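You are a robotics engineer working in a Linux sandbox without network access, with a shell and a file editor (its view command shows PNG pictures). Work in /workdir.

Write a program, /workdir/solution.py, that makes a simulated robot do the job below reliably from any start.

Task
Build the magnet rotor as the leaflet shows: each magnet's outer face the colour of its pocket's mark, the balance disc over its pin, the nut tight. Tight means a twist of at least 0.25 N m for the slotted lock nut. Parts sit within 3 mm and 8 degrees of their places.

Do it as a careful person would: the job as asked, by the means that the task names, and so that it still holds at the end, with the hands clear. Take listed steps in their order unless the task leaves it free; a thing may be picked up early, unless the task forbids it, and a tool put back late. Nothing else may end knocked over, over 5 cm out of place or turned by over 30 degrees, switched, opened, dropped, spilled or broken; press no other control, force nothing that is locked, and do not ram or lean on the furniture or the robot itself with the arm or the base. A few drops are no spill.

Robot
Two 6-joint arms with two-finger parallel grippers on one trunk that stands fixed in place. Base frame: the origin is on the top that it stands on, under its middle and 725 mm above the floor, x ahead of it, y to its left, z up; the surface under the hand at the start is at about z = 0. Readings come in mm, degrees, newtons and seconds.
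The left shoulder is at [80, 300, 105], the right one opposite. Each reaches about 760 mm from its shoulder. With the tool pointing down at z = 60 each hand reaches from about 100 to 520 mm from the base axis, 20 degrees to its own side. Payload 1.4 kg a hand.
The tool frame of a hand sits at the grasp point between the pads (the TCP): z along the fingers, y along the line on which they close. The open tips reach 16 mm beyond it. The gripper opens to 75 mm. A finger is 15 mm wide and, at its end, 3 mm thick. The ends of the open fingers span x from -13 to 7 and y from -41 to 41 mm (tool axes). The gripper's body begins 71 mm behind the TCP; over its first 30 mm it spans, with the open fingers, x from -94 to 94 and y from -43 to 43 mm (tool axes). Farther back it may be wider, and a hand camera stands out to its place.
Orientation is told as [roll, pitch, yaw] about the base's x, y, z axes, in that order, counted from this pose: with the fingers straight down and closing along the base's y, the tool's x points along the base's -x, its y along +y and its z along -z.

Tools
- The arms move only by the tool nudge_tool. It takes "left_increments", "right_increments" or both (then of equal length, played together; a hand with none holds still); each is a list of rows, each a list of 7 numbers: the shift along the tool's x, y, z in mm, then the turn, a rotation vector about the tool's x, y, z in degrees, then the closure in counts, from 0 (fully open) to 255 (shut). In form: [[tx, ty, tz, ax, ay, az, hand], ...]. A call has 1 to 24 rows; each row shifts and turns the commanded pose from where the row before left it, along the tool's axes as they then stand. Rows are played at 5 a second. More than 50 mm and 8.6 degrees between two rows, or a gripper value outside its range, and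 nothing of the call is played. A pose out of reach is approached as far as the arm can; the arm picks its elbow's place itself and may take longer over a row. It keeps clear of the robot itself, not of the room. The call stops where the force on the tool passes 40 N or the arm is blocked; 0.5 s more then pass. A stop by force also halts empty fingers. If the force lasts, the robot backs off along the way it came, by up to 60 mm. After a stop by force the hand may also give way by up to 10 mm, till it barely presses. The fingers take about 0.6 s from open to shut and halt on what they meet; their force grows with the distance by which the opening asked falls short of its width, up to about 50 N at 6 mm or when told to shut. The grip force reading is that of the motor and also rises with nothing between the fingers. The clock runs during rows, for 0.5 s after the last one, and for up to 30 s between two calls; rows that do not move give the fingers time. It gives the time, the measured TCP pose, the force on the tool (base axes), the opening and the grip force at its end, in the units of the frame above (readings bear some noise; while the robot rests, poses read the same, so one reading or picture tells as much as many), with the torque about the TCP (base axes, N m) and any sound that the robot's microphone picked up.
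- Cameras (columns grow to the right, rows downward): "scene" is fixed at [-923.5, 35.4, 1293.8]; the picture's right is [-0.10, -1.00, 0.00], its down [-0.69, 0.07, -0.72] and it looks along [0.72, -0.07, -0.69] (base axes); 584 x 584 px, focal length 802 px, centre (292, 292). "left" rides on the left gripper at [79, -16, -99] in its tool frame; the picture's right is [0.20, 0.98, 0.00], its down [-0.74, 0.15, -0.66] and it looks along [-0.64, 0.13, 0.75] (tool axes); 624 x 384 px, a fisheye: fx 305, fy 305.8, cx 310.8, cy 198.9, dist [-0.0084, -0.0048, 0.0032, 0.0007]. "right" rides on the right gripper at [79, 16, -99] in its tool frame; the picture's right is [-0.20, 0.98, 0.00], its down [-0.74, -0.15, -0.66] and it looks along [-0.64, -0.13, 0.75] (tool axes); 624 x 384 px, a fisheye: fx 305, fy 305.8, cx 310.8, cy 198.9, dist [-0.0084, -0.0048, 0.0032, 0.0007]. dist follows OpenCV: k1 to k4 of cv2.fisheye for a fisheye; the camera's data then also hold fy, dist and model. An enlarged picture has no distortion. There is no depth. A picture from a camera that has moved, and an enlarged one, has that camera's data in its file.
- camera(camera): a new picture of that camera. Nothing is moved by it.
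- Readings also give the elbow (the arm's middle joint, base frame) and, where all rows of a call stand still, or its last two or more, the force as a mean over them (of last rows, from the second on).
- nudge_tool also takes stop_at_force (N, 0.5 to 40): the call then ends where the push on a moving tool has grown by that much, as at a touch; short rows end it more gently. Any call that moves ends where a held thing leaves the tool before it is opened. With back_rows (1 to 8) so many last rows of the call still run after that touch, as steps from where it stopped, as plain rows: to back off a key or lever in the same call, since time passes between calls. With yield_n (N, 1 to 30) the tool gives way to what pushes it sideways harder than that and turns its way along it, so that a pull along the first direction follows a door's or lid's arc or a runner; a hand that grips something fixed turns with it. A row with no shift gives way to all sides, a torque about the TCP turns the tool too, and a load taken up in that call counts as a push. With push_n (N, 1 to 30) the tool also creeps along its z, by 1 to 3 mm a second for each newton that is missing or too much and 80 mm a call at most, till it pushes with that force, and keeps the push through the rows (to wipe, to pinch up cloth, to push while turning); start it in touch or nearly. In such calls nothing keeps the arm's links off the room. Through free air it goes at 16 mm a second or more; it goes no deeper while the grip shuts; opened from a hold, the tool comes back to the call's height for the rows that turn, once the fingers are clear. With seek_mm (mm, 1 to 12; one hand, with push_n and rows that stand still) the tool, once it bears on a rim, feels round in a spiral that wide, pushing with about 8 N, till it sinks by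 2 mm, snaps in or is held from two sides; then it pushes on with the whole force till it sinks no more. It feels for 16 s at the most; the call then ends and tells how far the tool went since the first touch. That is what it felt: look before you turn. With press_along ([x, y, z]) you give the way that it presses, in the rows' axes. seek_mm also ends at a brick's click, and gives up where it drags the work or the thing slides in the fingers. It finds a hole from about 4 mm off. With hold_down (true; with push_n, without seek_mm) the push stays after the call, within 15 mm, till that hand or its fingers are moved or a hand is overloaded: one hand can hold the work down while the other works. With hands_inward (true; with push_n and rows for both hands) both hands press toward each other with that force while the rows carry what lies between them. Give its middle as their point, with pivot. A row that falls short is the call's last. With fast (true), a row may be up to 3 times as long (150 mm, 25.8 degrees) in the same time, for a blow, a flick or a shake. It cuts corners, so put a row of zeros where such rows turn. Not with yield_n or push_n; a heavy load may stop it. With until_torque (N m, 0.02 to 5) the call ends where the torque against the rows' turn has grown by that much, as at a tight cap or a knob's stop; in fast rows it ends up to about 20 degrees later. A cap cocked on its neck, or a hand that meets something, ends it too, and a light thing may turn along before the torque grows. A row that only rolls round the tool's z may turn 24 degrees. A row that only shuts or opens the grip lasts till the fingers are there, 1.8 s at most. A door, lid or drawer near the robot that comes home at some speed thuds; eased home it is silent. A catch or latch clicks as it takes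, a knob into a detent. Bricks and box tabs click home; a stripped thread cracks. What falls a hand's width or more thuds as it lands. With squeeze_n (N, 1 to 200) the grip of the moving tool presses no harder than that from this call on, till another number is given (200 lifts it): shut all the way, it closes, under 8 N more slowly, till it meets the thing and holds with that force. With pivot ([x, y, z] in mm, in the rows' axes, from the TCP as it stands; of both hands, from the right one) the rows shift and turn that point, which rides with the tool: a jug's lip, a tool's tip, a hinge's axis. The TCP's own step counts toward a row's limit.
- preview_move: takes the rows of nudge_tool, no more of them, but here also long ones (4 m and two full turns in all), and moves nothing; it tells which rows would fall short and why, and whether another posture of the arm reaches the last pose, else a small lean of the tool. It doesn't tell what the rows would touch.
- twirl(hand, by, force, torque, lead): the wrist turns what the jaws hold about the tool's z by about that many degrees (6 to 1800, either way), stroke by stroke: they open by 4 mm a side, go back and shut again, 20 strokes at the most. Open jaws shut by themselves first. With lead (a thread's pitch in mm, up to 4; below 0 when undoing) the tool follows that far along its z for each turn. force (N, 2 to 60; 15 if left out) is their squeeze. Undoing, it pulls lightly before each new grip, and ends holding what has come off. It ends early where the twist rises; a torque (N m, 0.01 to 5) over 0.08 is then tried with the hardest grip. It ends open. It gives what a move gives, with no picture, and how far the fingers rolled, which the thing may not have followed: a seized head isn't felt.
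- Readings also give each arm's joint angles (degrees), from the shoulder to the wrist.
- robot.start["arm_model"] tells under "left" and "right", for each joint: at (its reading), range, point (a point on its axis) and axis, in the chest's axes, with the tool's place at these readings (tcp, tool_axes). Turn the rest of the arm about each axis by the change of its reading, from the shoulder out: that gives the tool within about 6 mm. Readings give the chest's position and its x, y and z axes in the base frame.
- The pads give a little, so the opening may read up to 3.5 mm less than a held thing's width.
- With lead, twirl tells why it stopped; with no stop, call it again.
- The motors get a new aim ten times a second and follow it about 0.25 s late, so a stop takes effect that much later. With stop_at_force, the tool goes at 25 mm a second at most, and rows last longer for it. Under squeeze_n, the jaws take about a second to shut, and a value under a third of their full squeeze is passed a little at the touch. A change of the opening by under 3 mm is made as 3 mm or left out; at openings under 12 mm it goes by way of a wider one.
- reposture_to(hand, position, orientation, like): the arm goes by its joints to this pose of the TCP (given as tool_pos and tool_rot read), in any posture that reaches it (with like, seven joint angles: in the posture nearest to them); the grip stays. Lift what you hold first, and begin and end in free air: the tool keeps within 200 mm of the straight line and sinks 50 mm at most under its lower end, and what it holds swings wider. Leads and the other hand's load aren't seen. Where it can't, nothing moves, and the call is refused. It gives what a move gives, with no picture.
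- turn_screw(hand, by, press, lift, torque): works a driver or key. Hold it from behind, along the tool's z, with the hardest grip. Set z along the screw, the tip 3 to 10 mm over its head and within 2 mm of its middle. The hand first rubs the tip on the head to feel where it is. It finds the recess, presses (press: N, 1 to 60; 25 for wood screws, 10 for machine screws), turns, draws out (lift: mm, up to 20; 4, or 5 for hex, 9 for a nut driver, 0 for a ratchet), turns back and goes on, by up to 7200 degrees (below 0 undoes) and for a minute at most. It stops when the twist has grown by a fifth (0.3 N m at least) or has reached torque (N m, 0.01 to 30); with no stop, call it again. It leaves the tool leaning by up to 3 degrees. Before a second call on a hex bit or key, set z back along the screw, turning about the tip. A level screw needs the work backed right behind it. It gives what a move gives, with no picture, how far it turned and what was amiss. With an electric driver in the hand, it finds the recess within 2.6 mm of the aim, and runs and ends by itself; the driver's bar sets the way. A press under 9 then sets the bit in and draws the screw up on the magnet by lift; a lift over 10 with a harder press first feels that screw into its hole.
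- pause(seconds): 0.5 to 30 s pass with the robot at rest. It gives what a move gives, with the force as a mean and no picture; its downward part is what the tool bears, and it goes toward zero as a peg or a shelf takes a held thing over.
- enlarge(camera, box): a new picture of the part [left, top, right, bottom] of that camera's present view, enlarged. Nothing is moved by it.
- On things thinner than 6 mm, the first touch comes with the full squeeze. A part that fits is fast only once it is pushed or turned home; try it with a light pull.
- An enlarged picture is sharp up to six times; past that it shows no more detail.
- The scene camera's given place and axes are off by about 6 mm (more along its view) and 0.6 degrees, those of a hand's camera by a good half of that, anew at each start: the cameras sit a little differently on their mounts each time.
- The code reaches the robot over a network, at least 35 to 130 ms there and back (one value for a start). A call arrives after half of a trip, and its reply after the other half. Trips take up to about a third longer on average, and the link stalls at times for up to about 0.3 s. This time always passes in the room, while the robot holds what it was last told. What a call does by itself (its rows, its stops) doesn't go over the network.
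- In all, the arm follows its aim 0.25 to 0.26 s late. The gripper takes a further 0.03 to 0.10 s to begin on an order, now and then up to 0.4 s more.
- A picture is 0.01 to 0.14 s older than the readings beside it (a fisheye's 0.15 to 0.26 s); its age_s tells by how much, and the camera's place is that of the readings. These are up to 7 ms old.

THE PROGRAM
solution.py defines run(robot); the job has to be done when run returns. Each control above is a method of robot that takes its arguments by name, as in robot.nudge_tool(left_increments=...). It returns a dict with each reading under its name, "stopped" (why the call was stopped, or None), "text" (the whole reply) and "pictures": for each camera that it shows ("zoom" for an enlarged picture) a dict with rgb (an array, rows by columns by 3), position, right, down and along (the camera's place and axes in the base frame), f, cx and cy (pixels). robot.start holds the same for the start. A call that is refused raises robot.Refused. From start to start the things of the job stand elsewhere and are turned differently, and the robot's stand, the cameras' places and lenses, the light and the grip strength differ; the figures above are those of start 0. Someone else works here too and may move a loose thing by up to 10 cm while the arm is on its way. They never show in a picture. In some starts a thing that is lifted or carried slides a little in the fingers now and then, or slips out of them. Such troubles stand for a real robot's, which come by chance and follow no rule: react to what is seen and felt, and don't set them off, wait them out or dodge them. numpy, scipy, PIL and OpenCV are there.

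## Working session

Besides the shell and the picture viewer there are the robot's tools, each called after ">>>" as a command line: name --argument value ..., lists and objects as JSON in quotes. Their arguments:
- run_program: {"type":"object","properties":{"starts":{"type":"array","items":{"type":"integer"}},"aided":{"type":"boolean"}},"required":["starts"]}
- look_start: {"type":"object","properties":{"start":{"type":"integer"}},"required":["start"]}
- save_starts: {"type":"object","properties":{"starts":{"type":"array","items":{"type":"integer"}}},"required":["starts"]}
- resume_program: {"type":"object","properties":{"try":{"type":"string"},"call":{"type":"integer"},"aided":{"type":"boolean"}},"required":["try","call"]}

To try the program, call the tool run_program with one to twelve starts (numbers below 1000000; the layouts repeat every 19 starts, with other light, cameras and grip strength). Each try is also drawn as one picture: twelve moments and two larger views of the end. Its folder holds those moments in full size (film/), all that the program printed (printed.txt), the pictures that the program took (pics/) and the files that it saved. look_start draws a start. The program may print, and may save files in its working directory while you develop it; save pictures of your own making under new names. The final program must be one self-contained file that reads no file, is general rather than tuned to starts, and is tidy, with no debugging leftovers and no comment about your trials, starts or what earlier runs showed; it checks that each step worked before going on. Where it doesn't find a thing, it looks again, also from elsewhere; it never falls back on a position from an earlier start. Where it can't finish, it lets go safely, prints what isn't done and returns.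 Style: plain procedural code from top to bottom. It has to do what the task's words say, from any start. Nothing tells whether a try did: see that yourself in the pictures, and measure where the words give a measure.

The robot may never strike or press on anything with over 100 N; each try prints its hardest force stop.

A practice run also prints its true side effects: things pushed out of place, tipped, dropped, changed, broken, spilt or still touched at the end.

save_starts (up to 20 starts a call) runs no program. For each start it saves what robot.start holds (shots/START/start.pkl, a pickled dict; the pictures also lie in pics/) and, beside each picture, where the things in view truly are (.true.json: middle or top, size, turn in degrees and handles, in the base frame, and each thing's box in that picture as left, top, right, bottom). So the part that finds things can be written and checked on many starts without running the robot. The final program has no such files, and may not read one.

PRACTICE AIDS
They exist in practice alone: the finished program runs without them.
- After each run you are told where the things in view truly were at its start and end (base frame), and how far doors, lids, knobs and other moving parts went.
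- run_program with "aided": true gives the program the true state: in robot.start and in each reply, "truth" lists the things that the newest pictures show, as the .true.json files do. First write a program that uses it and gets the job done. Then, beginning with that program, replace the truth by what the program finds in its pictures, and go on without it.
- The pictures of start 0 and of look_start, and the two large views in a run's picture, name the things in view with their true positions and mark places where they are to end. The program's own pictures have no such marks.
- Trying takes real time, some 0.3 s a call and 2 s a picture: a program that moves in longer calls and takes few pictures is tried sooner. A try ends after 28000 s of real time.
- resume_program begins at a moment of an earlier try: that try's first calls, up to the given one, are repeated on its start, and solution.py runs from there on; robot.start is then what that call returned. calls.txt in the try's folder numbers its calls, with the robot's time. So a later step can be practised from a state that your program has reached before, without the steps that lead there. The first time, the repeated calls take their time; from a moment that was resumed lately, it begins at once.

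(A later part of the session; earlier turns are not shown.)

```bash
cd /workdir && ls && wc -l parts/*.py && cat st.sh && cat e10.py && cat build.py
```

```text
build.py
bundle.py
chk.py
dev.py
e1.py
e10.py
e11.py
e12.py
e2.py
e3.py
e4.py
e5.py
e6.py
e7.py
e8.py
e9.py
ebase.py
ed.py
exp.py
explib.py
kin0.py
lg.sh
lst.py
lst2.py
meas.py
mont.py
off.py
parts
parts_v1
parts_v2
parts_v3
parts_v4
pics
reach.py
runs
shots
solution.py
st.sh
start0
t1.py
t10.py
t11.py
t12.py
t13.py
t14.py
t15.py
t16.py
t17.py
t18.py
t19.py
t2.py
t20.py
t21.py
t22.py
t23.py
t24.py
t25.py
t26.py
t27.py
t28.py
t29.py
t3.py
t30.py
t31.py
t32.py
t33.py
t34.py
t35.py
t36.py
t37.py
t38.py
t39.py
t4.py
t40.py
t41.py
t42.py
t43.py
t44.py
t45.py
t46.py
t47.py
t48.py
t49.py
t5.py
t50.py
t51.py
t52.py
t6.py
t7.py
t8.py
t9.py
tmp
vis0.py
   208 parts/p1_geom.py
   258 parts/p2_motion.py
   179 parts/p3_models.py
   469 parts/p4_vision.py
   339 parts/p5_search.py
   420 parts/p6_handling.py
   257 parts/p7_job.py
  2130 total
#!/bin/bash
# st.sh NNN : short overview of each start of a run
for d in runs/$1_start*; do echo "== $d"; grep -E "SETBACK|!!|\] rake|stage|put down|enter [2-9]|turn disc|lower -?[36]" $d/dev.txt | sed -E 's/; the commanded.*//' | cut -c1-150 | head -${2:-14}; done
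# dev only: let go of each part once on purpose, to practise the recovery
_X = Record(armed=False, calls=None, rng=None)
_persist0, _grip0, _play0 = persist, grip, play
def persist(cell, step, *details):
    _X.armed = True
    return _persist0(cell, step, *details)
def grip(cell, arm, thing, grasp, T):
    on = thing.holder is cell.core
    _grip0(cell, arm, thing, grasp, T)
    if _X.rng is None: _X.rng = np.random.default_rng(int(abs(T[:3, 3]).sum() * 1000))
    _X.calls = None
    if _X.armed and not on:
        _X.armed = False
        _X.calls = 'lift' if _X.rng.random() < .7 else 'carry'
        _X.first = True
def play(cell, arm, path, rest=0, **o):
    path = np.reshape(path, (-1, 6))
    if arm.load is not None and _X.calls and (_X.calls == 'lift' or not _X.first and len(path) >= 7):
        n = int(_X.rng.integers(min(3, len(path) - 1), len(path) + 1)) if _X.calls == 'lift' else int(_X.rng.integers(1, len(path)))
        say('DROP', _X.calls, n, len(path)); _X.calls = None
        _play0(cell, arm, path[:n], 0)
        arm.opening = arm.grasp.width + 3
        _play0(cell, arm, path[n:n + 1], 2)
        arm.opening = 0
        _play0(cell, arm, [], 3)
        return _play0(cell, arm, path[n + 1:], rest, **o)
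    _X.first = False
    return _play0(cell, arm, path, rest, **o)
import glob,sys
"""build.py final | dev | <experiment.py>"""
mode=sys.argv[1]
src=''.join(open(f).read() for f in sorted(glob.glob('parts/p*.py')))
if mode=='final':
    src=''.join(l for l in src.splitlines(True) if not l.lstrip().startswith(('say(', '_save(')))
else:
    if mode!='dev': src+='\n\n'+open(mode).read()
    src+=open('dev.py').read()
    import os
    if os.environ.get('CELL'): src+='_BLOB = '+repr(open(os.environ['CELL'],'rb').read())+'\n'
compile(src,'solution.py','exec')
open(sys.argv[2] if len(sys.argv)>2 else 'solution.py','w').write(src);print(src.count('\n'),'lines')
```

```bash
cd /workdir && cat parts/p1*.py parts/p2*.py
```

```text
"""Builds the magnet rotor: red-marked pockets, blue-marked pockets, balance disc, lock nut.

Lengths are in mm and angles in degrees. A pose is a 4 x 4 matrix in the base frame.
The arms' readings are only roughly true, so every part is measured with the hand's own
camera, by fitting its edges, right before it is gripped or set down.
"""
import itertools

import cv2
import numpy as np
from numpy.linalg import inv, norm
from scipy.optimize import least_squares, linear_sum_assignment
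from scipy.spatial import ConvexHull
from scipy.spatial.transform import Rotation

# The robot.
DOWN = np.diag([-1.0, 1.0, -1.0])            # tool axes with the fingers straight down
SHOULDER = np.array([20.0, 0.0, 105.0])      # from the foot of an arm
UPPER_ARM = np.array([0.0, 0.0, 264.0])
FOREARM = np.array([245.0, 0.0, 60.0])
WRIST_DROP = np.array([0.0, 0.0, -74.0])
WRIST = np.array([-44.0, 0.0, -166.3])       # where the last two axes meet, in the tool frame
LOW = np.array([-140.0, -86.0, 16.0, -87.0, -85.0, -116.0])
HIGH = np.array([140.0, 116.0, 172.0, 87.0, 85.0, 116.0])
FRICTION = np.array([0.2, 0.5, 0.65, 0.5, 0.65, 0.35])   # degrees by which a joint trails its command
STIFFNESS = np.array([80.0, 80.0, 80.0, 10.0, 10.0, 10.0])   # N m to the radian
ROW_GRAIN = np.repeat([0.1, 0.01], 3)        # the robot takes a row's shift and turn no finer than this
TUCKED = np.array([0.0, -35.0, 100.0, 82.0, 0.0, 0.0])
PARKED = np.array([0.0, -25.0, 75.0, 84.0, 0.0, 0.0])    # the hand is above everything
OPEN = 75.0
HOVER = 45.0
TIP_CORNERS = np.array([[6.5, 0.0, 16.0], [-5.0, 0.0, 16.0]])
FINGER = [(5, 1.5, 14, 2), (-3.5, 1.5, 14, 2), (4, 2.3, 5, 3.5), (-10, 2.3, 5, 3.5), (2.5, 3.5, -7, 5),
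          (-19, 3.5, -7, 5), (0, 7, -22, 8), (-15, 7, -22, 8), (-29, 7, -22, 8), (-4, 12, -40, 13),
          (-24, 12, -40, 13), (-46, 10, -40, 13), (-6, 15, -58, 18), (-35, 15, -58, 18), (-62, 10, -55, 16),
          (-85, 10, -55, 16)]                # spheres: x, distance outside the pad, z, radius
PALM = [[-22, -24, -82, 24], [-22, 24, -82, 24], [-74, -24, -82, 24], [-74, 24, -82, 24], [-44, 0, -120, 42]]
LINK_RADIUS = 48.0
SHOULDER_RADIUS = 56.0
# The room kept round the trunk and round an arm's foot: half sizes, corner radius, bottom and top.
TRUNK = [(0, 0, 58, -50, 55), (0, 0, 46, -50, 900)]
FOOT = [(0, 75, 43, -50, 58), (0, 0, 67, -50, 135), (0, 0, 55, -50, 250)]

# The parts. Each has its frame in the middle of its underside, the core in that of its top face.
CORE_TOP = 99.0
SHAFT_TOP = 52.0                             # above the core's top, as are the next three
NUT_CATCH = 24.0                             # where the thread takes hold of the nut
PIN_TOP = 10.0
HUB_TOP = 18.0
POCKET_RADIUS = 44.0
PIN_RADIUS = 29.0
MAGNET = np.array([8.0, 26.0, 45.0])         # the red face looks along +x
HOLDER_TOP = 19.0
SLOT_FLOOR = 4.5
PLATE_TOP = 5.0
NUT_HEIGHT = 13.0
PITCH = 1.5
FIRM_TWIST = 0.35                            # N m: the 0.25 asked for, and what the joints' friction may add
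RELEASE_DEPTH = 22.0                         # from this deep in its pocket a magnet slides home


class Record:
    """A plain bundle of named values."""

    def __init__(self, **values):
        vars(self).update(values)


class Trouble(Exception):
    """An attempt that has failed."""


# ---------------------------------------------------------------- geometry

def turn(axis, degrees):
    """Rotation matrices about x, y or z (axis 0, 1 or 2)."""
    angle = np.radians(degrees)
    i, j = (axis + 1) % 3, (axis + 2) % 3
    R = np.zeros(np.shape(angle) + (3, 3))
    R[..., axis, axis] = 1
    R[..., i, i] = R[..., j, j] = np.cos(angle)
    R[..., j, i] = np.sin(angle)
    R[..., i, j] = -np.sin(angle)
    return R


def frame(position=(0, 0, 0), R=np.eye(3)):
    T = np.zeros(np.shape(R)[:-2] + (4, 4))
    T[..., :3, :3], T[..., :3, 3], T[..., 3, 3] = R, position, 1
    return T


def flat(position, yaw=0.0):
    return frame(position, turn(2, yaw))


def carry(T, points):
    return np.asarray(points) @ T[:3, :3].T + T[:3, 3]


def shifted(T, by):
    return frame(T[..., :3, 3] + by, T[..., :3, :3])


def raised(T, height):
    return shifted(T, [0, 0, height])


def spun(T, point, yaw):
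    """T turned about the upright through one of its points."""
    pivot = carry(T, point)
    return flat(pivot, yaw) @ frame(-pivot) @ T


def step_pose(step):
    """The pose for a shift and a rotation vector, six numbers in all; or many such."""
    return frame(step[..., :3], Rotation.from_rotvec(step[..., 3:], degrees=True).as_matrix())


def step_between(A, B):
    """The shift and the rotation vector that lead from A to B, in A's axes."""
    D = inv(A) @ B
    return np.r_[D[:3, 3], Rotation.from_matrix(D[:3, :3]).as_rotvec(degrees=True)]


def blend(A, B, share):
    return A @ step_pose(share * step_between(A, B))


def heading(vector):
    return np.degrees(np.arctan2(vector[1], vector[0]))


def wrap(degrees):
    return (degrees + 180) % 360 - 180


def angle_between(a, b):
    return np.degrees(np.arccos(np.clip(a @ b / norm(a) / norm(b), -1, 1)))


def apart(a, b):
    """Distance on the bench between two points or poses."""
    a, b = (p[:2, 3] if np.ndim(p) == 2 else np.asarray(p)[:2] for p in (a, b))
    return norm(a - b)


def ring(radius, z, count, start=0.0):
    angle = np.radians(start + np.arange(count) * 360 / count)
    return np.column_stack([radius * np.cos(angle), radius * np.sin(angle), np.full(count, float(z))])


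def leaning(yaw, lean):
    """Tool axes with the fingers pointing down and, by the lean, towards the yaw."""
    return turn(2, yaw) @ turn(1, -lean) @ DOWN


# ---------------------------------------------------------------- kinematics

def links(arm, q):
    """Elbow, end of the forearm and tool pose for one set of joint angles or for many."""
    q = np.moveaxis(np.asarray(q, float), -1, 0)
    swing = turn(2, q[0])
    pitch = swing @ turn(1, q[1] + q[2] + q[3] - 180)
    elbow = arm.foot + swing @ SHOULDER + swing @ turn(1, q[1]) @ UPPER_ARM
    forearm_end = elbow + swing @ turn(1, q[1] + q[2] - 90) @ FOREARM
    R = pitch @ turn(0, q[4]) @ turn(2, q[5]) @ DOWN
    return elbow, forearm_end, frame(forearm_end + pitch @ WRIST_DROP - R @ WRIST, R)


def joints(arm, T):
    """Joint angles for one tool pose or for many; out of reach the elbow comes out straight."""
    wrist = T[..., :3, 3] + T[..., :3, :3] @ WRIST - arm.foot
    swing = np.arctan2(wrist[..., 1], wrist[..., 0])
    M = turn(2, -np.degrees(swing)) @ T[..., :3, :3] @ DOWN
    pitch = np.arctan2(M[..., 0, 2], M[..., 2, 2])
    out = np.hypot(wrist[..., 0], wrist[..., 1]) - SHOULDER[0] - WRIST_DROP[2] * np.sin(pitch)
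    up = wrist[..., 2] - SHOULDER[2] - WRIST_DROP[2] * np.cos(pitch)
    a, b, span = norm(UPPER_ARM), norm(FOREARM), np.hypot(out, up)
    shoulder = np.arctan2(out, up) - np.arccos(np.clip((span**2 + a**2 - b**2) / (2 * span * a), -1, 1))
    elbow = np.arccos(np.clip((span**2 - a**2 - b**2) / (2 * a * b), -1, 1)) + np.arctan2(FOREARM[2], FOREARM[0])
    return np.degrees(np.stack([swing, shoulder, elbow, pitch + np.pi - shoulder - elbow,
                                -np.arcsin(np.clip(M[..., 1, 2], -1, 1)),
                                np.arctan2(M[..., 1, 0], M[..., 1, 1])], -1))


def true_pose(arm, q, errors=None):
    """Where the tool truly is at these readings of the joints."""
    errors = arm.errors if errors is None else errors
    return links(arm, q + errors[:6])[2] @ frame(errors[6:])


def joints_for(arm, T):
    """The readings of the joints at which the tool truly is at T."""
    return joints(arm, T @ frame(-arm.errors[6:])) - arm.errors[:6]


def tool(arm):
    return true_pose(arm, joints(arm, arm.reading))


def slack(arm, poses):
    """Degrees left to the nearest joint limit; below zero where a pose is out of reach."""
    T = np.asarray(poses) @ frame(-arm.errors[6:])
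    q = joints(arm, T)
    read = q - arm.errors[:6]
    bend = (np.minimum(q, read)[..., 2] - 24) / 3
    return np.minimum(np.minimum(read - LOW, HIGH - read).min(-1), bend)


# ---------------------------------------------------------------- clearance

def hand_spheres(arm, opening):
    """Spheres that fill the hand, as x, y, z and radius in the tool frame."""
    fingers = [[x, side * (opening / 2 + out), z, radius] for x, out, z, radius in FINGER for side in (-1, 1)]
    camera = [[79, arm.mount[1, 3], -99, 18], [45, 0.7 * arm.mount[1, 3], -105, 12], [15, 0, -110, 14]]
    return np.array(fingers + camera + PALM, float)


def link_spheres(arm, q):
    """Centres of spheres of LINK_RADIUS along the links, and the tool poses."""
    elbow, forearm_end, T = links(arm, q)
    shoulder = arm.foot + turn(2, q[..., 0]) @ SHOULDER
    wrist = T[..., :3, 3] + T[..., :3, :3] @ WRIST
    outward = (turn(2, q[..., 0]) @ turn(1, q[..., 1:4].sum(-1) - 180))[..., 0]
    centres = [shoulder + s * (elbow - shoulder) for s in (0.4, 0.7, 1.0)]
    centres += [elbow + s * (forearm_end - elbow) for s in (0.25, 0.5, 0.75, 1.0)]
    return np.stack(centres + [wrist, wrist + 60 * outward], -2), T


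def blocks_of(thing):
    """Upright rounded boxes round a thing: x, y, yaw, half sizes, corner radius, bottom, top."""
    T = thing.pose
    if T[2, 2] < 0.98:
        top = carry(T, thing.kind.hull)[:, 2].max()
        return [[*carry(T, thing.kind.middle)[:2], 0, 0, 0, thing.kind.radius, -50, top]]
    return [[*carry(T, [x, y, 0])[:2], heading(T[:3, 0]), half_x, half_y, radius, -50, T[2, 3] + top]
            for x, y, half_x, half_y, radius, top in thing.kind.blocks]


def obstacles(cell, arm, spare):
    """Blocks round all that an arm may hit; the other arm is parked whenever this one moves."""
    other = cell.arms[arm is cell.arms[0]]
    centres, T = link_spheres(other, other.parked)
    spheres = [(centre, LINK_RADIUS) for centre in centres]
    spheres += [(centre, 70) for centre in carry(T, [[-20, 0, -30], [-50, 0, -90], [50, 0, -99]])]
    rows = [[x, y, 0, 0, 0, radius, z - radius, z + radius] for (x, y, z), radius in spheres]
    rows += [[0, 0, 0, *size] for size in TRUNK] + [[*other.foot[:2], 0, *size] for size in FOOT]
    for thing in cell.things + cell.scenery:
        if thing is not spare and thing is not arm.load:
            rows += blocks_of(thing)
    return rows


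def gaps(points, blocks):
    """Distance from each point to the nearest block or to the bench."""
    x, y, z = np.moveaxis(np.asarray(points, np.float32), -1, 0)
    least = z.copy()
    for bx, by, yaw, half_x, half_y, radius, bottom, top in np.array(blocks, np.float32):
        cos, sin = np.cos(np.radians(yaw)), np.sin(np.radians(yaw))
        u, v = abs((x - bx) * cos + (y - by) * sin) - half_x, abs((y - by) * cos - (x - bx) * sin) - half_y
        side = np.hypot(u.clip(0), v.clip(0)) + np.maximum(u, v).clip(max=0) - radius
        level = np.maximum(z - top, bottom - z)
        least = np.minimum(least, np.hypot(side.clip(0), level.clip(0)) + np.maximum(side, level).clip(max=0))
    return least


def clearance(cell, arm, q, opening, spare=None, fine=False):
    """The smallest gap round the arm at each set of true joint angles.

    Fine work brings the fingertips close to things on purpose, so there their gaps count for more.
    """
    blocks = obstacles(cell, arm, spare)
    centres, T = link_spheres(arm, q)
    spheres = hand_spheres(arm, opening)
    if arm.load is not None and not fine:
        points = carry(arm.hold, arm.load.kind.hull)
        spheres = np.vstack([spheres, np.column_stack([points, np.zeros(len(points))])])
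    points = np.einsum("nij,sj->nsi", T[:, :3, :3], spheres[:, :3]) + T[:, None, :3, 3]
    shoulder = arm.foot + turn(2, q[:, :1]) @ SHOULDER
    hand = np.minimum(gaps(points, blocks + [[*arm.foot[:2], 0, *size] for size in FOOT]),
                      norm(points - shoulder, axis=2) - SHOULDER_RADIUS) - spheres[:, 3]
    if fine:
        hand *= np.clip(25 / spheres[:, 3], 1, 10)
    return np.minimum(hand.min(1), gaps(centres, blocks).min(1) - LINK_RADIUS)


def comfort(cell, arm, poses, opening, rise=0.0, spare=None):
    """How easily the arm works at each tool pose and above it; below zero where it cannot."""
    score = np.minimum(4 * np.minimum(slack(arm, poses), slack(arm, raised(poses, rise))) - 8, 25)
    for height in {0.0, rise}:
        fit = score > 0
        if fit.any():
            q = joints(arm, raised(poses[fit], height))
            score[fit] = np.minimum(score[fit], clearance(cell, arm, q, opening, spare, fine=True))
    return score


def within_reach(cell, arm, T):
    q = joints(arm, T[None])
    return slack(arm, T) > 0 and clearance(cell, arm, q, arm.width, fine=True)[0] > -2


# ---------------------------------------------------------------- moving

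def listen(cell, reply):
    for arm in cell.arms:
        roll, pitch, yaw = reply[arm.name + "_tool_rot"]
        arm.reading = frame(reply[arm.name + "_tool_pos"], turn(2, yaw) @ turn(1, pitch) @ turn(0, roll) @ DOWN)
        arm.width = reply[arm.name + "_width"]
        arm.moment = np.array(reply[arm.name + "_moment"])


def play(cell, arm, path, rest=0, **options):
    """Command these sets of joint readings, one a row. Tells whether the arm got through them."""
    poses = list(links(arm, np.reshape(path, (-1, 6)))[2])
    poses += [poses[-1] if poses else arm.command] * rest
    closure = int(round(255 * (1 - arm.opening / OPEN)))
    for first in range(0, len(poses), 24):
        rows, command = [], arm.command
        for T in poses[first:first + 24]:
            step = (step_between(command, T) / ROW_GRAIN).round() * ROW_GRAIN
            rows.append([*step.tolist(), closure])
            command = command @ step_pose(step)
        reply = cell.robot.nudge_tool(**{arm.name + "_increments": rows}, **options)
        listen(cell, reply)
        cut_short = bool(reply["stopped"]) or "out of reach" in reply["text"]
        arm.command = arm.reading if cut_short else command
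        if arm.load is not None and arm.width < arm.grasp.width - 5:
            lose_load(cell, arm)
        if cut_short:
            return False
    return True


def lose_load(cell, arm):
    thing, arm.load, arm.sag = arm.load, None, arm.bare_sag
    mislay(cell, thing, tool(arm) @ arm.hold)
    raise Trouble(f"the {thing.kind.name} slipped out of the fingers")


def mislay(cell, thing, T):
    """Put a thing, last known to be near T, on the list of those to look for."""
    cell.things = [other for other in cell.things if thing not in (other, other.holder)]
    thing.pose, thing.holder, thing.sighting = T, None, None
    cell.missing.append(thing)


def paced(arm, corners, millimetres, degrees):
    """Joint angles along the straight lines between these, spaced by the tool's travel."""
    path = []
    for a, b in zip(corners, corners[1:]):
        T = links(arm, np.linspace(a, b, 13))[2]
        steps = np.array([step_between(A, B) for A, B in zip(T, T[1:])])
        count = 12 * max(norm(steps[:, :3], axis=1).max() / millimetres, norm(steps[:, 3:], axis=1).max() / degrees)
        path += list(np.linspace(a, b, int(np.ceil(count)) + 1)[1:])
    return np.reshape(path, (-1, 6))


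def swing(cell, arm, corners, millimetres=35.0, degrees=8.0, rest=1, **options):
    """Move by the joints through these readings."""
    aims, last = [joints(arm, arm.command)], joints(arm, arm.reading)
    for q in corners:
        lag = np.where(abs(q - last) > 0.15, FRICTION * np.sign(q - last), arm.lag)
        if (lag != arm.lag).any():
            aims.append(last + arm.sag + lag + 0.1 * (q - last))
        aims.append(q + arm.sag + lag)
        last, arm.lag = q, lag
    return play(cell, arm, paced(arm, np.clip(aims, LOW, HIGH), millimetres, degrees), rest, **options)


def glide(cell, arm, T, millimetres=10.0, rest=0, **options):
    """Move straight to a true tool pose."""
    start = tool(arm)
    shares = np.linspace(0, 1, 2 + int(norm(T[:3, 3] - start[:3, 3]) / 25))[1:]
    return swing(cell, arm, [joints_for(arm, blend(start, T, s)) for s in shares], millimetres, 5.0, rest, **options)


def float_to(cell, arm, T, millimetres=10.0):
    """Glide through free air, learn from the miss how the arm sags, and make up for it."""
    goal = joints_for(arm, T)
    for _ in range(3):
        moving = abs(goal - joints(arm, arm.reading)) > 0.6
        through = glide(cell, arm, T, millimetres, rest=1)
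        short = goal - joints(arm, arm.reading)
        say('float', step_between(T, tool(arm)), short * 10, moving * 1)
        if not through or apart(T, tool(arm)) < 2.5 and abs(T[2, 3] - tool(arm)[2, 3]) < 2.5:
            return
        arm.sag += 0.8 * short.clip(-2.5, 2.5) * moving


def settle(cell, arm, T, tolerance, point=(0, 0, 0), tries=6):
    """Work against the joints' friction until a point of the tool frame lies where it would at T."""
    goal = joints_for(arm, T)
    for _ in range(tries):
        miss = (carry(T, point) - carry(tool(arm), point)) * [1, 1, 0.7]
        if norm(miss) < tolerance and norm(step_between(tool(arm), T)[3:]) < 1.5:
            return True
        short = goal - joints(arm, arm.reading)
        pull = np.sign(short) * (joints(arm, arm.command) - joints(arm, arm.reading) - arm.sag)
        pull = np.where(abs(short) > 0.1, np.clip(pull, 0.6 * FRICTION, 3 * FRICTION), pull)
        arm.lag = np.sign(short) * pull
        play(cell, arm, paced(arm, [joints(arm, arm.command), goal + arm.sag + arm.lag], 20, 7), rest=1)
    return False


def rated_way(cell, arm, corners):
    """A way through these joint readings, with its smallest gap and a cost for all that it passes closely.

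    The wrist must also stay off the upright through the arm's foot, where the robot would lose its way.
    """
    path = np.vstack([np.linspace(a, b, 2 + int(abs(b - a).max())) for a, b in zip(corners, corners[1:])])
    wrist = links(arm, path * [0, 1, 1, 1, 1, 1])[2] @ np.r_[WRIST, 1]
    gap = np.minimum(clearance(cell, arm, path + arm.errors[:6], arm.opening), wrist[:, 0] - arm.foot[0] - 55)
    return Record(corners=corners, least=gap.min(), tight=(gap < 25).sum(), cost=((25 - gap).clip(0)**3).sum())


def route(cell, arm, goal):
    """Joint readings through which the arm gets to the goal: as low a way as stays well clear.

    Where no plain arch will do, the corners of the best one are shifted by trial and error.
    """
    start, ways = joints(arm, arm.reading), []
    wanted = min(25.0, clearance(cell, arm, np.array([start, goal]) + arm.errors[:6], arm.opening).min() - 1)
    for shares in sorted(itertools.product((0, 0.08, 0.2, 0.4, 0.7, 1), repeat=2), key=sum):
        arch = [q + share * np.r_[0, (PARKED - q)[1:5], 0] for q, share in zip((start, goal), shares)]
        ways.append(rated_way(cell, arm, [start, *arch, goal]))
        if ways[-1].least >= wanted and ways[-1].tight <= 8:
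            return ways[-1].corners[1:]
    best = min(ways, key=lambda way: way.cost)
    for scatter in (3, 6, 12) * 100:
        if best.least < min(wanted, 15):
            arch = cell.chance.normal(best.corners[1:3], scatter).clip(LOW + [3, 3, 14, 3, 3, 3], HIGH - 3)
            best = min(best, rated_way(cell, arm, [start, *arch, goal]), key=lambda way: way.cost)
    if best.least < min(wanted, 5):
        raise Trouble(f"the {arm.name} arm finds no clear way")
    return best.corners[1:]


def travel(cell, arm, goal, opening=None):
    """Go through free air to these joint readings, and learn by how much the arm sags there."""
    if goal is not arm.parked:
        park(cell, cell.arms[arm is cell.arms[0]])
    arm.opening = arm.opening if opening is None else opening
    for _ in range(2):
        through = swing(cell, arm, route(cell, arm, goal), 35.0 if arm.load is None else 28.0, rest=2)
        trail = joints(arm, arm.command) - joints(arm, arm.reading) - arm.sag
        say('travel', arm.name, goal, trail / FRICTION, arm.sag * 10)
        if not through or abs(trail).max() > 8:
            arm.command = arm.reading
            raise Trouble(f"the {arm.name} arm was stopped on its way")
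        arm.lag = np.where(abs(trail) > 0.5 * FRICTION, FRICTION * np.sign(trail), arm.lag)
        excess = trail - trail.clip(-1.3 * FRICTION, 1.3 * FRICTION)
        arm.sag += excess
        if abs(excess).max() < 1:
            return


def set_opening(cell, arm, opening, **options):
    arm.opening = min(opening, OPEN)
    play(cell, arm, [], rest=3, **options)


def park(cell, arm):
    if abs(joints(arm, arm.reading) - arm.parked).max() > 5:
        travel(cell, arm, arm.parked)
```

```bash
cd /workdir && python build.py dev && cat parts/p3*.py
```

```text
2211 lines


# ---------------------------------------------------------------- the parts' shapes
# An edge model has a row for each sample: its point, the edge's direction, the way to its
# inner side, the normal of the face that shows it, and how the colour changes inwards.

RED, BLUE, DARK, BRIGHT, ANY = np.array([[0, 1, 0, 0], [0, 0, 1, 0], [-1, 0, 0, 0], [1, 0, 0, 0], [0, 0, 0, 0]], float)
UP = np.array([0.0, 0.0, 1.0])


def line(a, b, inward, facing, colour, spacing=2.5):
    a, b = np.array(a, float), np.array(b, float)
    count = int(norm(b - a) / spacing + 0.5)
    points = a + np.outer((np.arange(count) + 0.5) / max(count, 1), b - a)
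    return np.hstack([points, np.tile(np.r_[(b - a) / norm(b - a), inward, facing, colour], (count, 1))])


def panel(corners, colour):
    """The edges of a flat face whose corners run anticlockwise."""
    corners = np.array(corners, float)
    facing = np.cross(corners[1] - corners[0], corners[2] - corners[1])
    facing /= norm(facing)
    return np.vstack([line(a, b, np.cross(facing, b - a) / norm(b - a), facing, colour)
                      for a, b in zip(corners, np.roll(corners, -1, 0))])


def circle(radius, z, count, colour=ANY, foot=False):
    """A level circle: the rim of a top face, or the foot of a round wall."""
    out, up = ring(1, 0, count), np.tile(UP, (count, 1))
    sides = [up, out] if foot else [-out, up]
    return np.hstack([ring(radius, z, count), np.cross(up, out), *sides, np.tile(colour, (count, 1))])


def outline(eye, corners, colour=ANY, spacing=2.5):
    """The silhouette of a convex body as seen from the eye."""
    middle = corners.mean(0)
    axes = np.linalg.svd([middle - eye])[2]
    seen = (corners - eye) @ axes.T
    rim = corners[ConvexHull(seen[:, 1:] / seen[:, :1]).vertices]
    lines = []
    for a, b in zip(rim, np.roll(rim, -1, 0)):
        inward = np.cross(eye - a, b - a)
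        inward *= np.sign(inward @ (middle - a)) / norm(inward)
        lines.append(line(a, b, inward, (eye - a) / norm(eye - a), colour, spacing))
    return np.vstack(lines)


def placed(edges, T):
    directions = edges[:, 3:12].reshape(-1, 3, 3) @ T[:3, :3].T
    return np.hstack([carry(T, edges[:, :3]), directions.reshape(-1, 9), edges[:, 12:]])


def box(size, bevel=0.0, foot=(0, 0, 0)):
    signs = np.array(list(itertools.product((-1, 1), repeat=3)))
    corners = np.vstack([signs * (np.array(size) / 2 - bevel * (1 - axis)) for axis in np.eye(3)])
    return np.unique(corners, axis=0) + foot + size[2] / 2 * UP


def drum(radius, bottom, top, count=24):
    return np.vstack([ring(radius, bottom, count), ring(radius, top, count)])


def in_sight(points, eye, bodies, margin):
    """Which points none of these convex bodies, grown by the margin, hides from the eye."""
    clear = np.ones(points.shape[:-1], bool)
    for body in bodies:
        planes = np.unique(ConvexHull(body).equations.round(5), axis=0)
        start = planes[:, :3] @ eye + planes[:, 3] - margin
        rate = (points - eye) @ planes[:, :3].T + 1e-9
        enter = np.where(rate < 0, -start / rate, 0).max(-1)
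        clear &= enter >= np.where(rate > 0, -start / rate, 1).min(-1).clip(max=1)
    return clear


def unhidden(edges, eye, bodies, margin):
    return edges[in_sight(edges[:, :3], eye, bodies, margin)]


def finger_edges(width):
    lines = []
    for side in (-1, 1):
        for a, b, inward in (((6, 0, 15.7), (-3.5, 0, 15.7), (0, 0, -1)),
                             ((-6.62, 0, 13), (-19.68, 0, -2), (1, 0, 0)),
                             ((6.7, 1.4, 16), (6.7, 3, 16), (0, 0, -1)),
                             ((7, 3.08, 13), (7, 6.81, -8), (0, -side, 0))):
            a, b = ((x, side * (width / 2 + out), z) for x, out, z in (a, b))
            lines.append(line(a, b, inward, (0.6, 0, -0.8), DARK, 0.7 if a[2] == 16 else 2.0))
    return np.vstack(lines)


def finger_bodies(width):
    levels = [[(7, 3, 16), (-5, 3, 16), (7, 7, -10), (-27, 6, -10)],
              [(7, 7, -10), (-27, 6, -10), (7, 34, -62), (-72, 30, -62)]]
    return [np.array([(x, side * (width / 2 + t), z) for x, out, z in level for t in (0, out)])
            for level in levels for side in (-1, 1)]


def core_edges(eye):
    parts = [circle(55, -0.6, 60), circle(8.1, SHAFT_TOP, 20)]
    for index in range(8):
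        colour = BLUE if index % 2 else RED
        top = panel([(49.56, -8.18, 0), (54.11, -8.18, 0), (54.11, 8.18, 0), (49.56, 8.18, 0)], colour)
        side = panel([(55.3, -7.35, -17.1), (55.3, 7.35, -17.1), (55.3, 7.35, -1.3), (55.3, -7.35, -1.3)], colour)
        parts.append(placed(np.vstack([top, side]), flat((0, 0, 0), 45 * index)))
    return unhidden(np.vstack(parts), eye, [drum(11, 0, SHAFT_TOP - 2, 10)], 0)


def magnet_edges(eye):
    """The silhouette with the colour that shows just inside it, and the seam where the red half meets the blue one."""
    edges, corners = outline(eye, box(MAGNET, 0.6), spacing=1.5), box(MAGNET)
    rays = edges[:, :3] + edges[:, 6:9] - eye + 1e-9
    entry = np.minimum((corners.min(0) - eye) / rays, (corners.max(0) - eye) / rays).max(1, keepdims=True)
    edges[:, 12:] = np.where(eye[0] + entry * rays[:, :1] > 0, RED, BLUE)
    seams = [line((0, 13 * s, 1), (0, 13 * s, 44), (1, 0, 0), (0, s, 0), (RED - BLUE) / 2, 1.5) for s in (-1, 1)]
    seams += [line((0, -12, z), (0, 12, z), (1, 0, 0), s * UP, (RED - BLUE) / 2, 1.5) for s, z in ((-1, 0), (1, 45))]
    return np.vstack([edges] + seams)


def magnet_skin():
    """Points all over a magnet, counted from its middle, and their normals, as long as the area round each."""
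    rows = []
    for axis, side in itertools.product(np.eye(3), (-1, 1)):
        counts = np.where(axis, 1, (2, 6, 10))
        ticks = [((np.arange(count) + 0.5) / count - 0.5) * size for count, size in zip(counts, MAGNET)]
        normal = side * axis * np.prod(MAGNET / counts) / MAGNET
        rows += [np.r_[point + side * axis * MAGNET / 2, normal] for point in itertools.product(*ticks)]
    return np.hsplit(np.array(rows), 2)


def holder_edges(eye, slots=()):
    """The white block and the magnets that stand in these slots."""
    corners = np.array([(54.7, -59.7, 0), (54.7, 59.7, 0), (-54.7, 59.7, 0), (-54.7, -59.7, 0)])
    parts = [panel(corners + HOLDER_TOP * UP, BRIGHT)[::2]]
    parts += [line(a, b, UP, (a + b) / norm(a + b), ANY, 8) for a, b in zip(corners, np.roll(corners, -1, 0))]
    magnets = [box(MAGNET - 16 * UP, 0.6, slot + 16 * UP) for slot in slots]
    edges = np.vstack(parts + [outline(eye, magnet, ANY, 3) for magnet in magnets])
    return unhidden(edges[(edges[:, 2] < 20) | (edges[:, 2] > 21.5)], eye, magnets, -0.3)


def disc_edges(eye):
    edges = np.vstack([circle(50, PLATE_TOP - 0.2, 80), circle(50, 0.2, 80, foot=True), circle(20.7, HUB_TOP, 36),
                       circle(21, PLATE_TOP, 36, foot=True), circle(12.5, HUB_TOP, 30)])
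    return unhidden(edges, eye, [drum(21, PLATE_TOP, HUB_TOP, 16)], -0.5)


def nut_edges(eye):
    return np.vstack([outline(eye, drum(19, 0.2, NUT_HEIGHT - 0.2, 48), ANY, 2),
                      circle(18.8, NUT_HEIGHT, 40), circle(12.7, NUT_HEIGHT, 40)])


def either_way(T):
    """The two poses that a magnet can be said to have, the one with its z axis more upwards first."""
    return sorted([T, T @ frame(MAGNET[2] * UP, turn(0, 180))], key=lambda T: -T[2, 2])


def pocket(index, height=0.0):
    """A magnet over a pocket, in the core's frame, with the colour of the mark outwards; even pockets are red."""
    return flat((0, 0, 0), 45 * index) @ flat((POCKET_RADIUS, 0, height), 180 * (index % 2))


def kind_of(name, edges, hull, blocks, level, period, tilt_error):
    """Blocks are x, y, half sizes, corner radius and top; the period is that of its outline's turn."""
    middle = (hull.max(0) + hull.min(0)) / 2
    return Record(name=name, edges=edges, hull=hull, blocks=blocks, level=level, period=period,
                  tilt_error=tilt_error, middle=middle, radius=norm(hull - middle, axis=1).max())


SLOTS = np.array([[x, y, SLOT_FLOOR] for x in (-24, 24) for y in (-32, 32)])
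CORE = kind_of("rotor core", core_edges, np.vstack([drum(55, -18, 0), ring(10, SHAFT_TOP, 6)]),
               [(0, 0, 0, 0, 55, 0), (0, 0, 0, 0, 12, 35), (0, 0, 0, 0, 10, SHAFT_TOP), (0, 0, 0, 0, 92, -82)],
               CORE_TOP, 90, 0.2)
HOLDER = kind_of("magnet holder", holder_edges, box((110, 120, HOLDER_TOP)), [(0, 0, 55, 60, 0, HOLDER_TOP)], 0.0, 180, 0.4)
BAR = kind_of("magnet", magnet_edges, box(MAGNET), [(0, 0, 4, 13, 0, 45)], 0.0, 360, 2.0)
DISC = kind_of("balance disc", disc_edges, np.vstack([drum(50, 0, PLATE_TOP, 16), ring(21, HUB_TOP, 12)]),
               [(0, 0, 0, 0, 50, PLATE_TOP), (0, 0, 0, 0, 21, HUB_TOP)], 0.0, 0, 0.5)
NUT = kind_of("lock nut", nut_edges, drum(19, 0, NUT_HEIGHT, 12), [(0, 0, 0, 0, 19, NUT_HEIGHT)], 0.0, 0, 2.0)
LEAFLET = kind_of("leaflet", None, np.array([(x, y, z) for x in (-210, 210) for y, z in ((-96, 0), (57, 265), (96, 0))]),
                  [(0, 9.5 * step + 10, 215, 116 - 9.5 * step, 10, 33 * step + 38) for step in range(8)], 0.0, 360, 0.5)
WALL = kind_of("wall", None, box((3000, 20, 900), 0, (0, 10, 0)), [(0, 500, 1500, 500, 15, 900)], 0.0, 360, 0.5)
```

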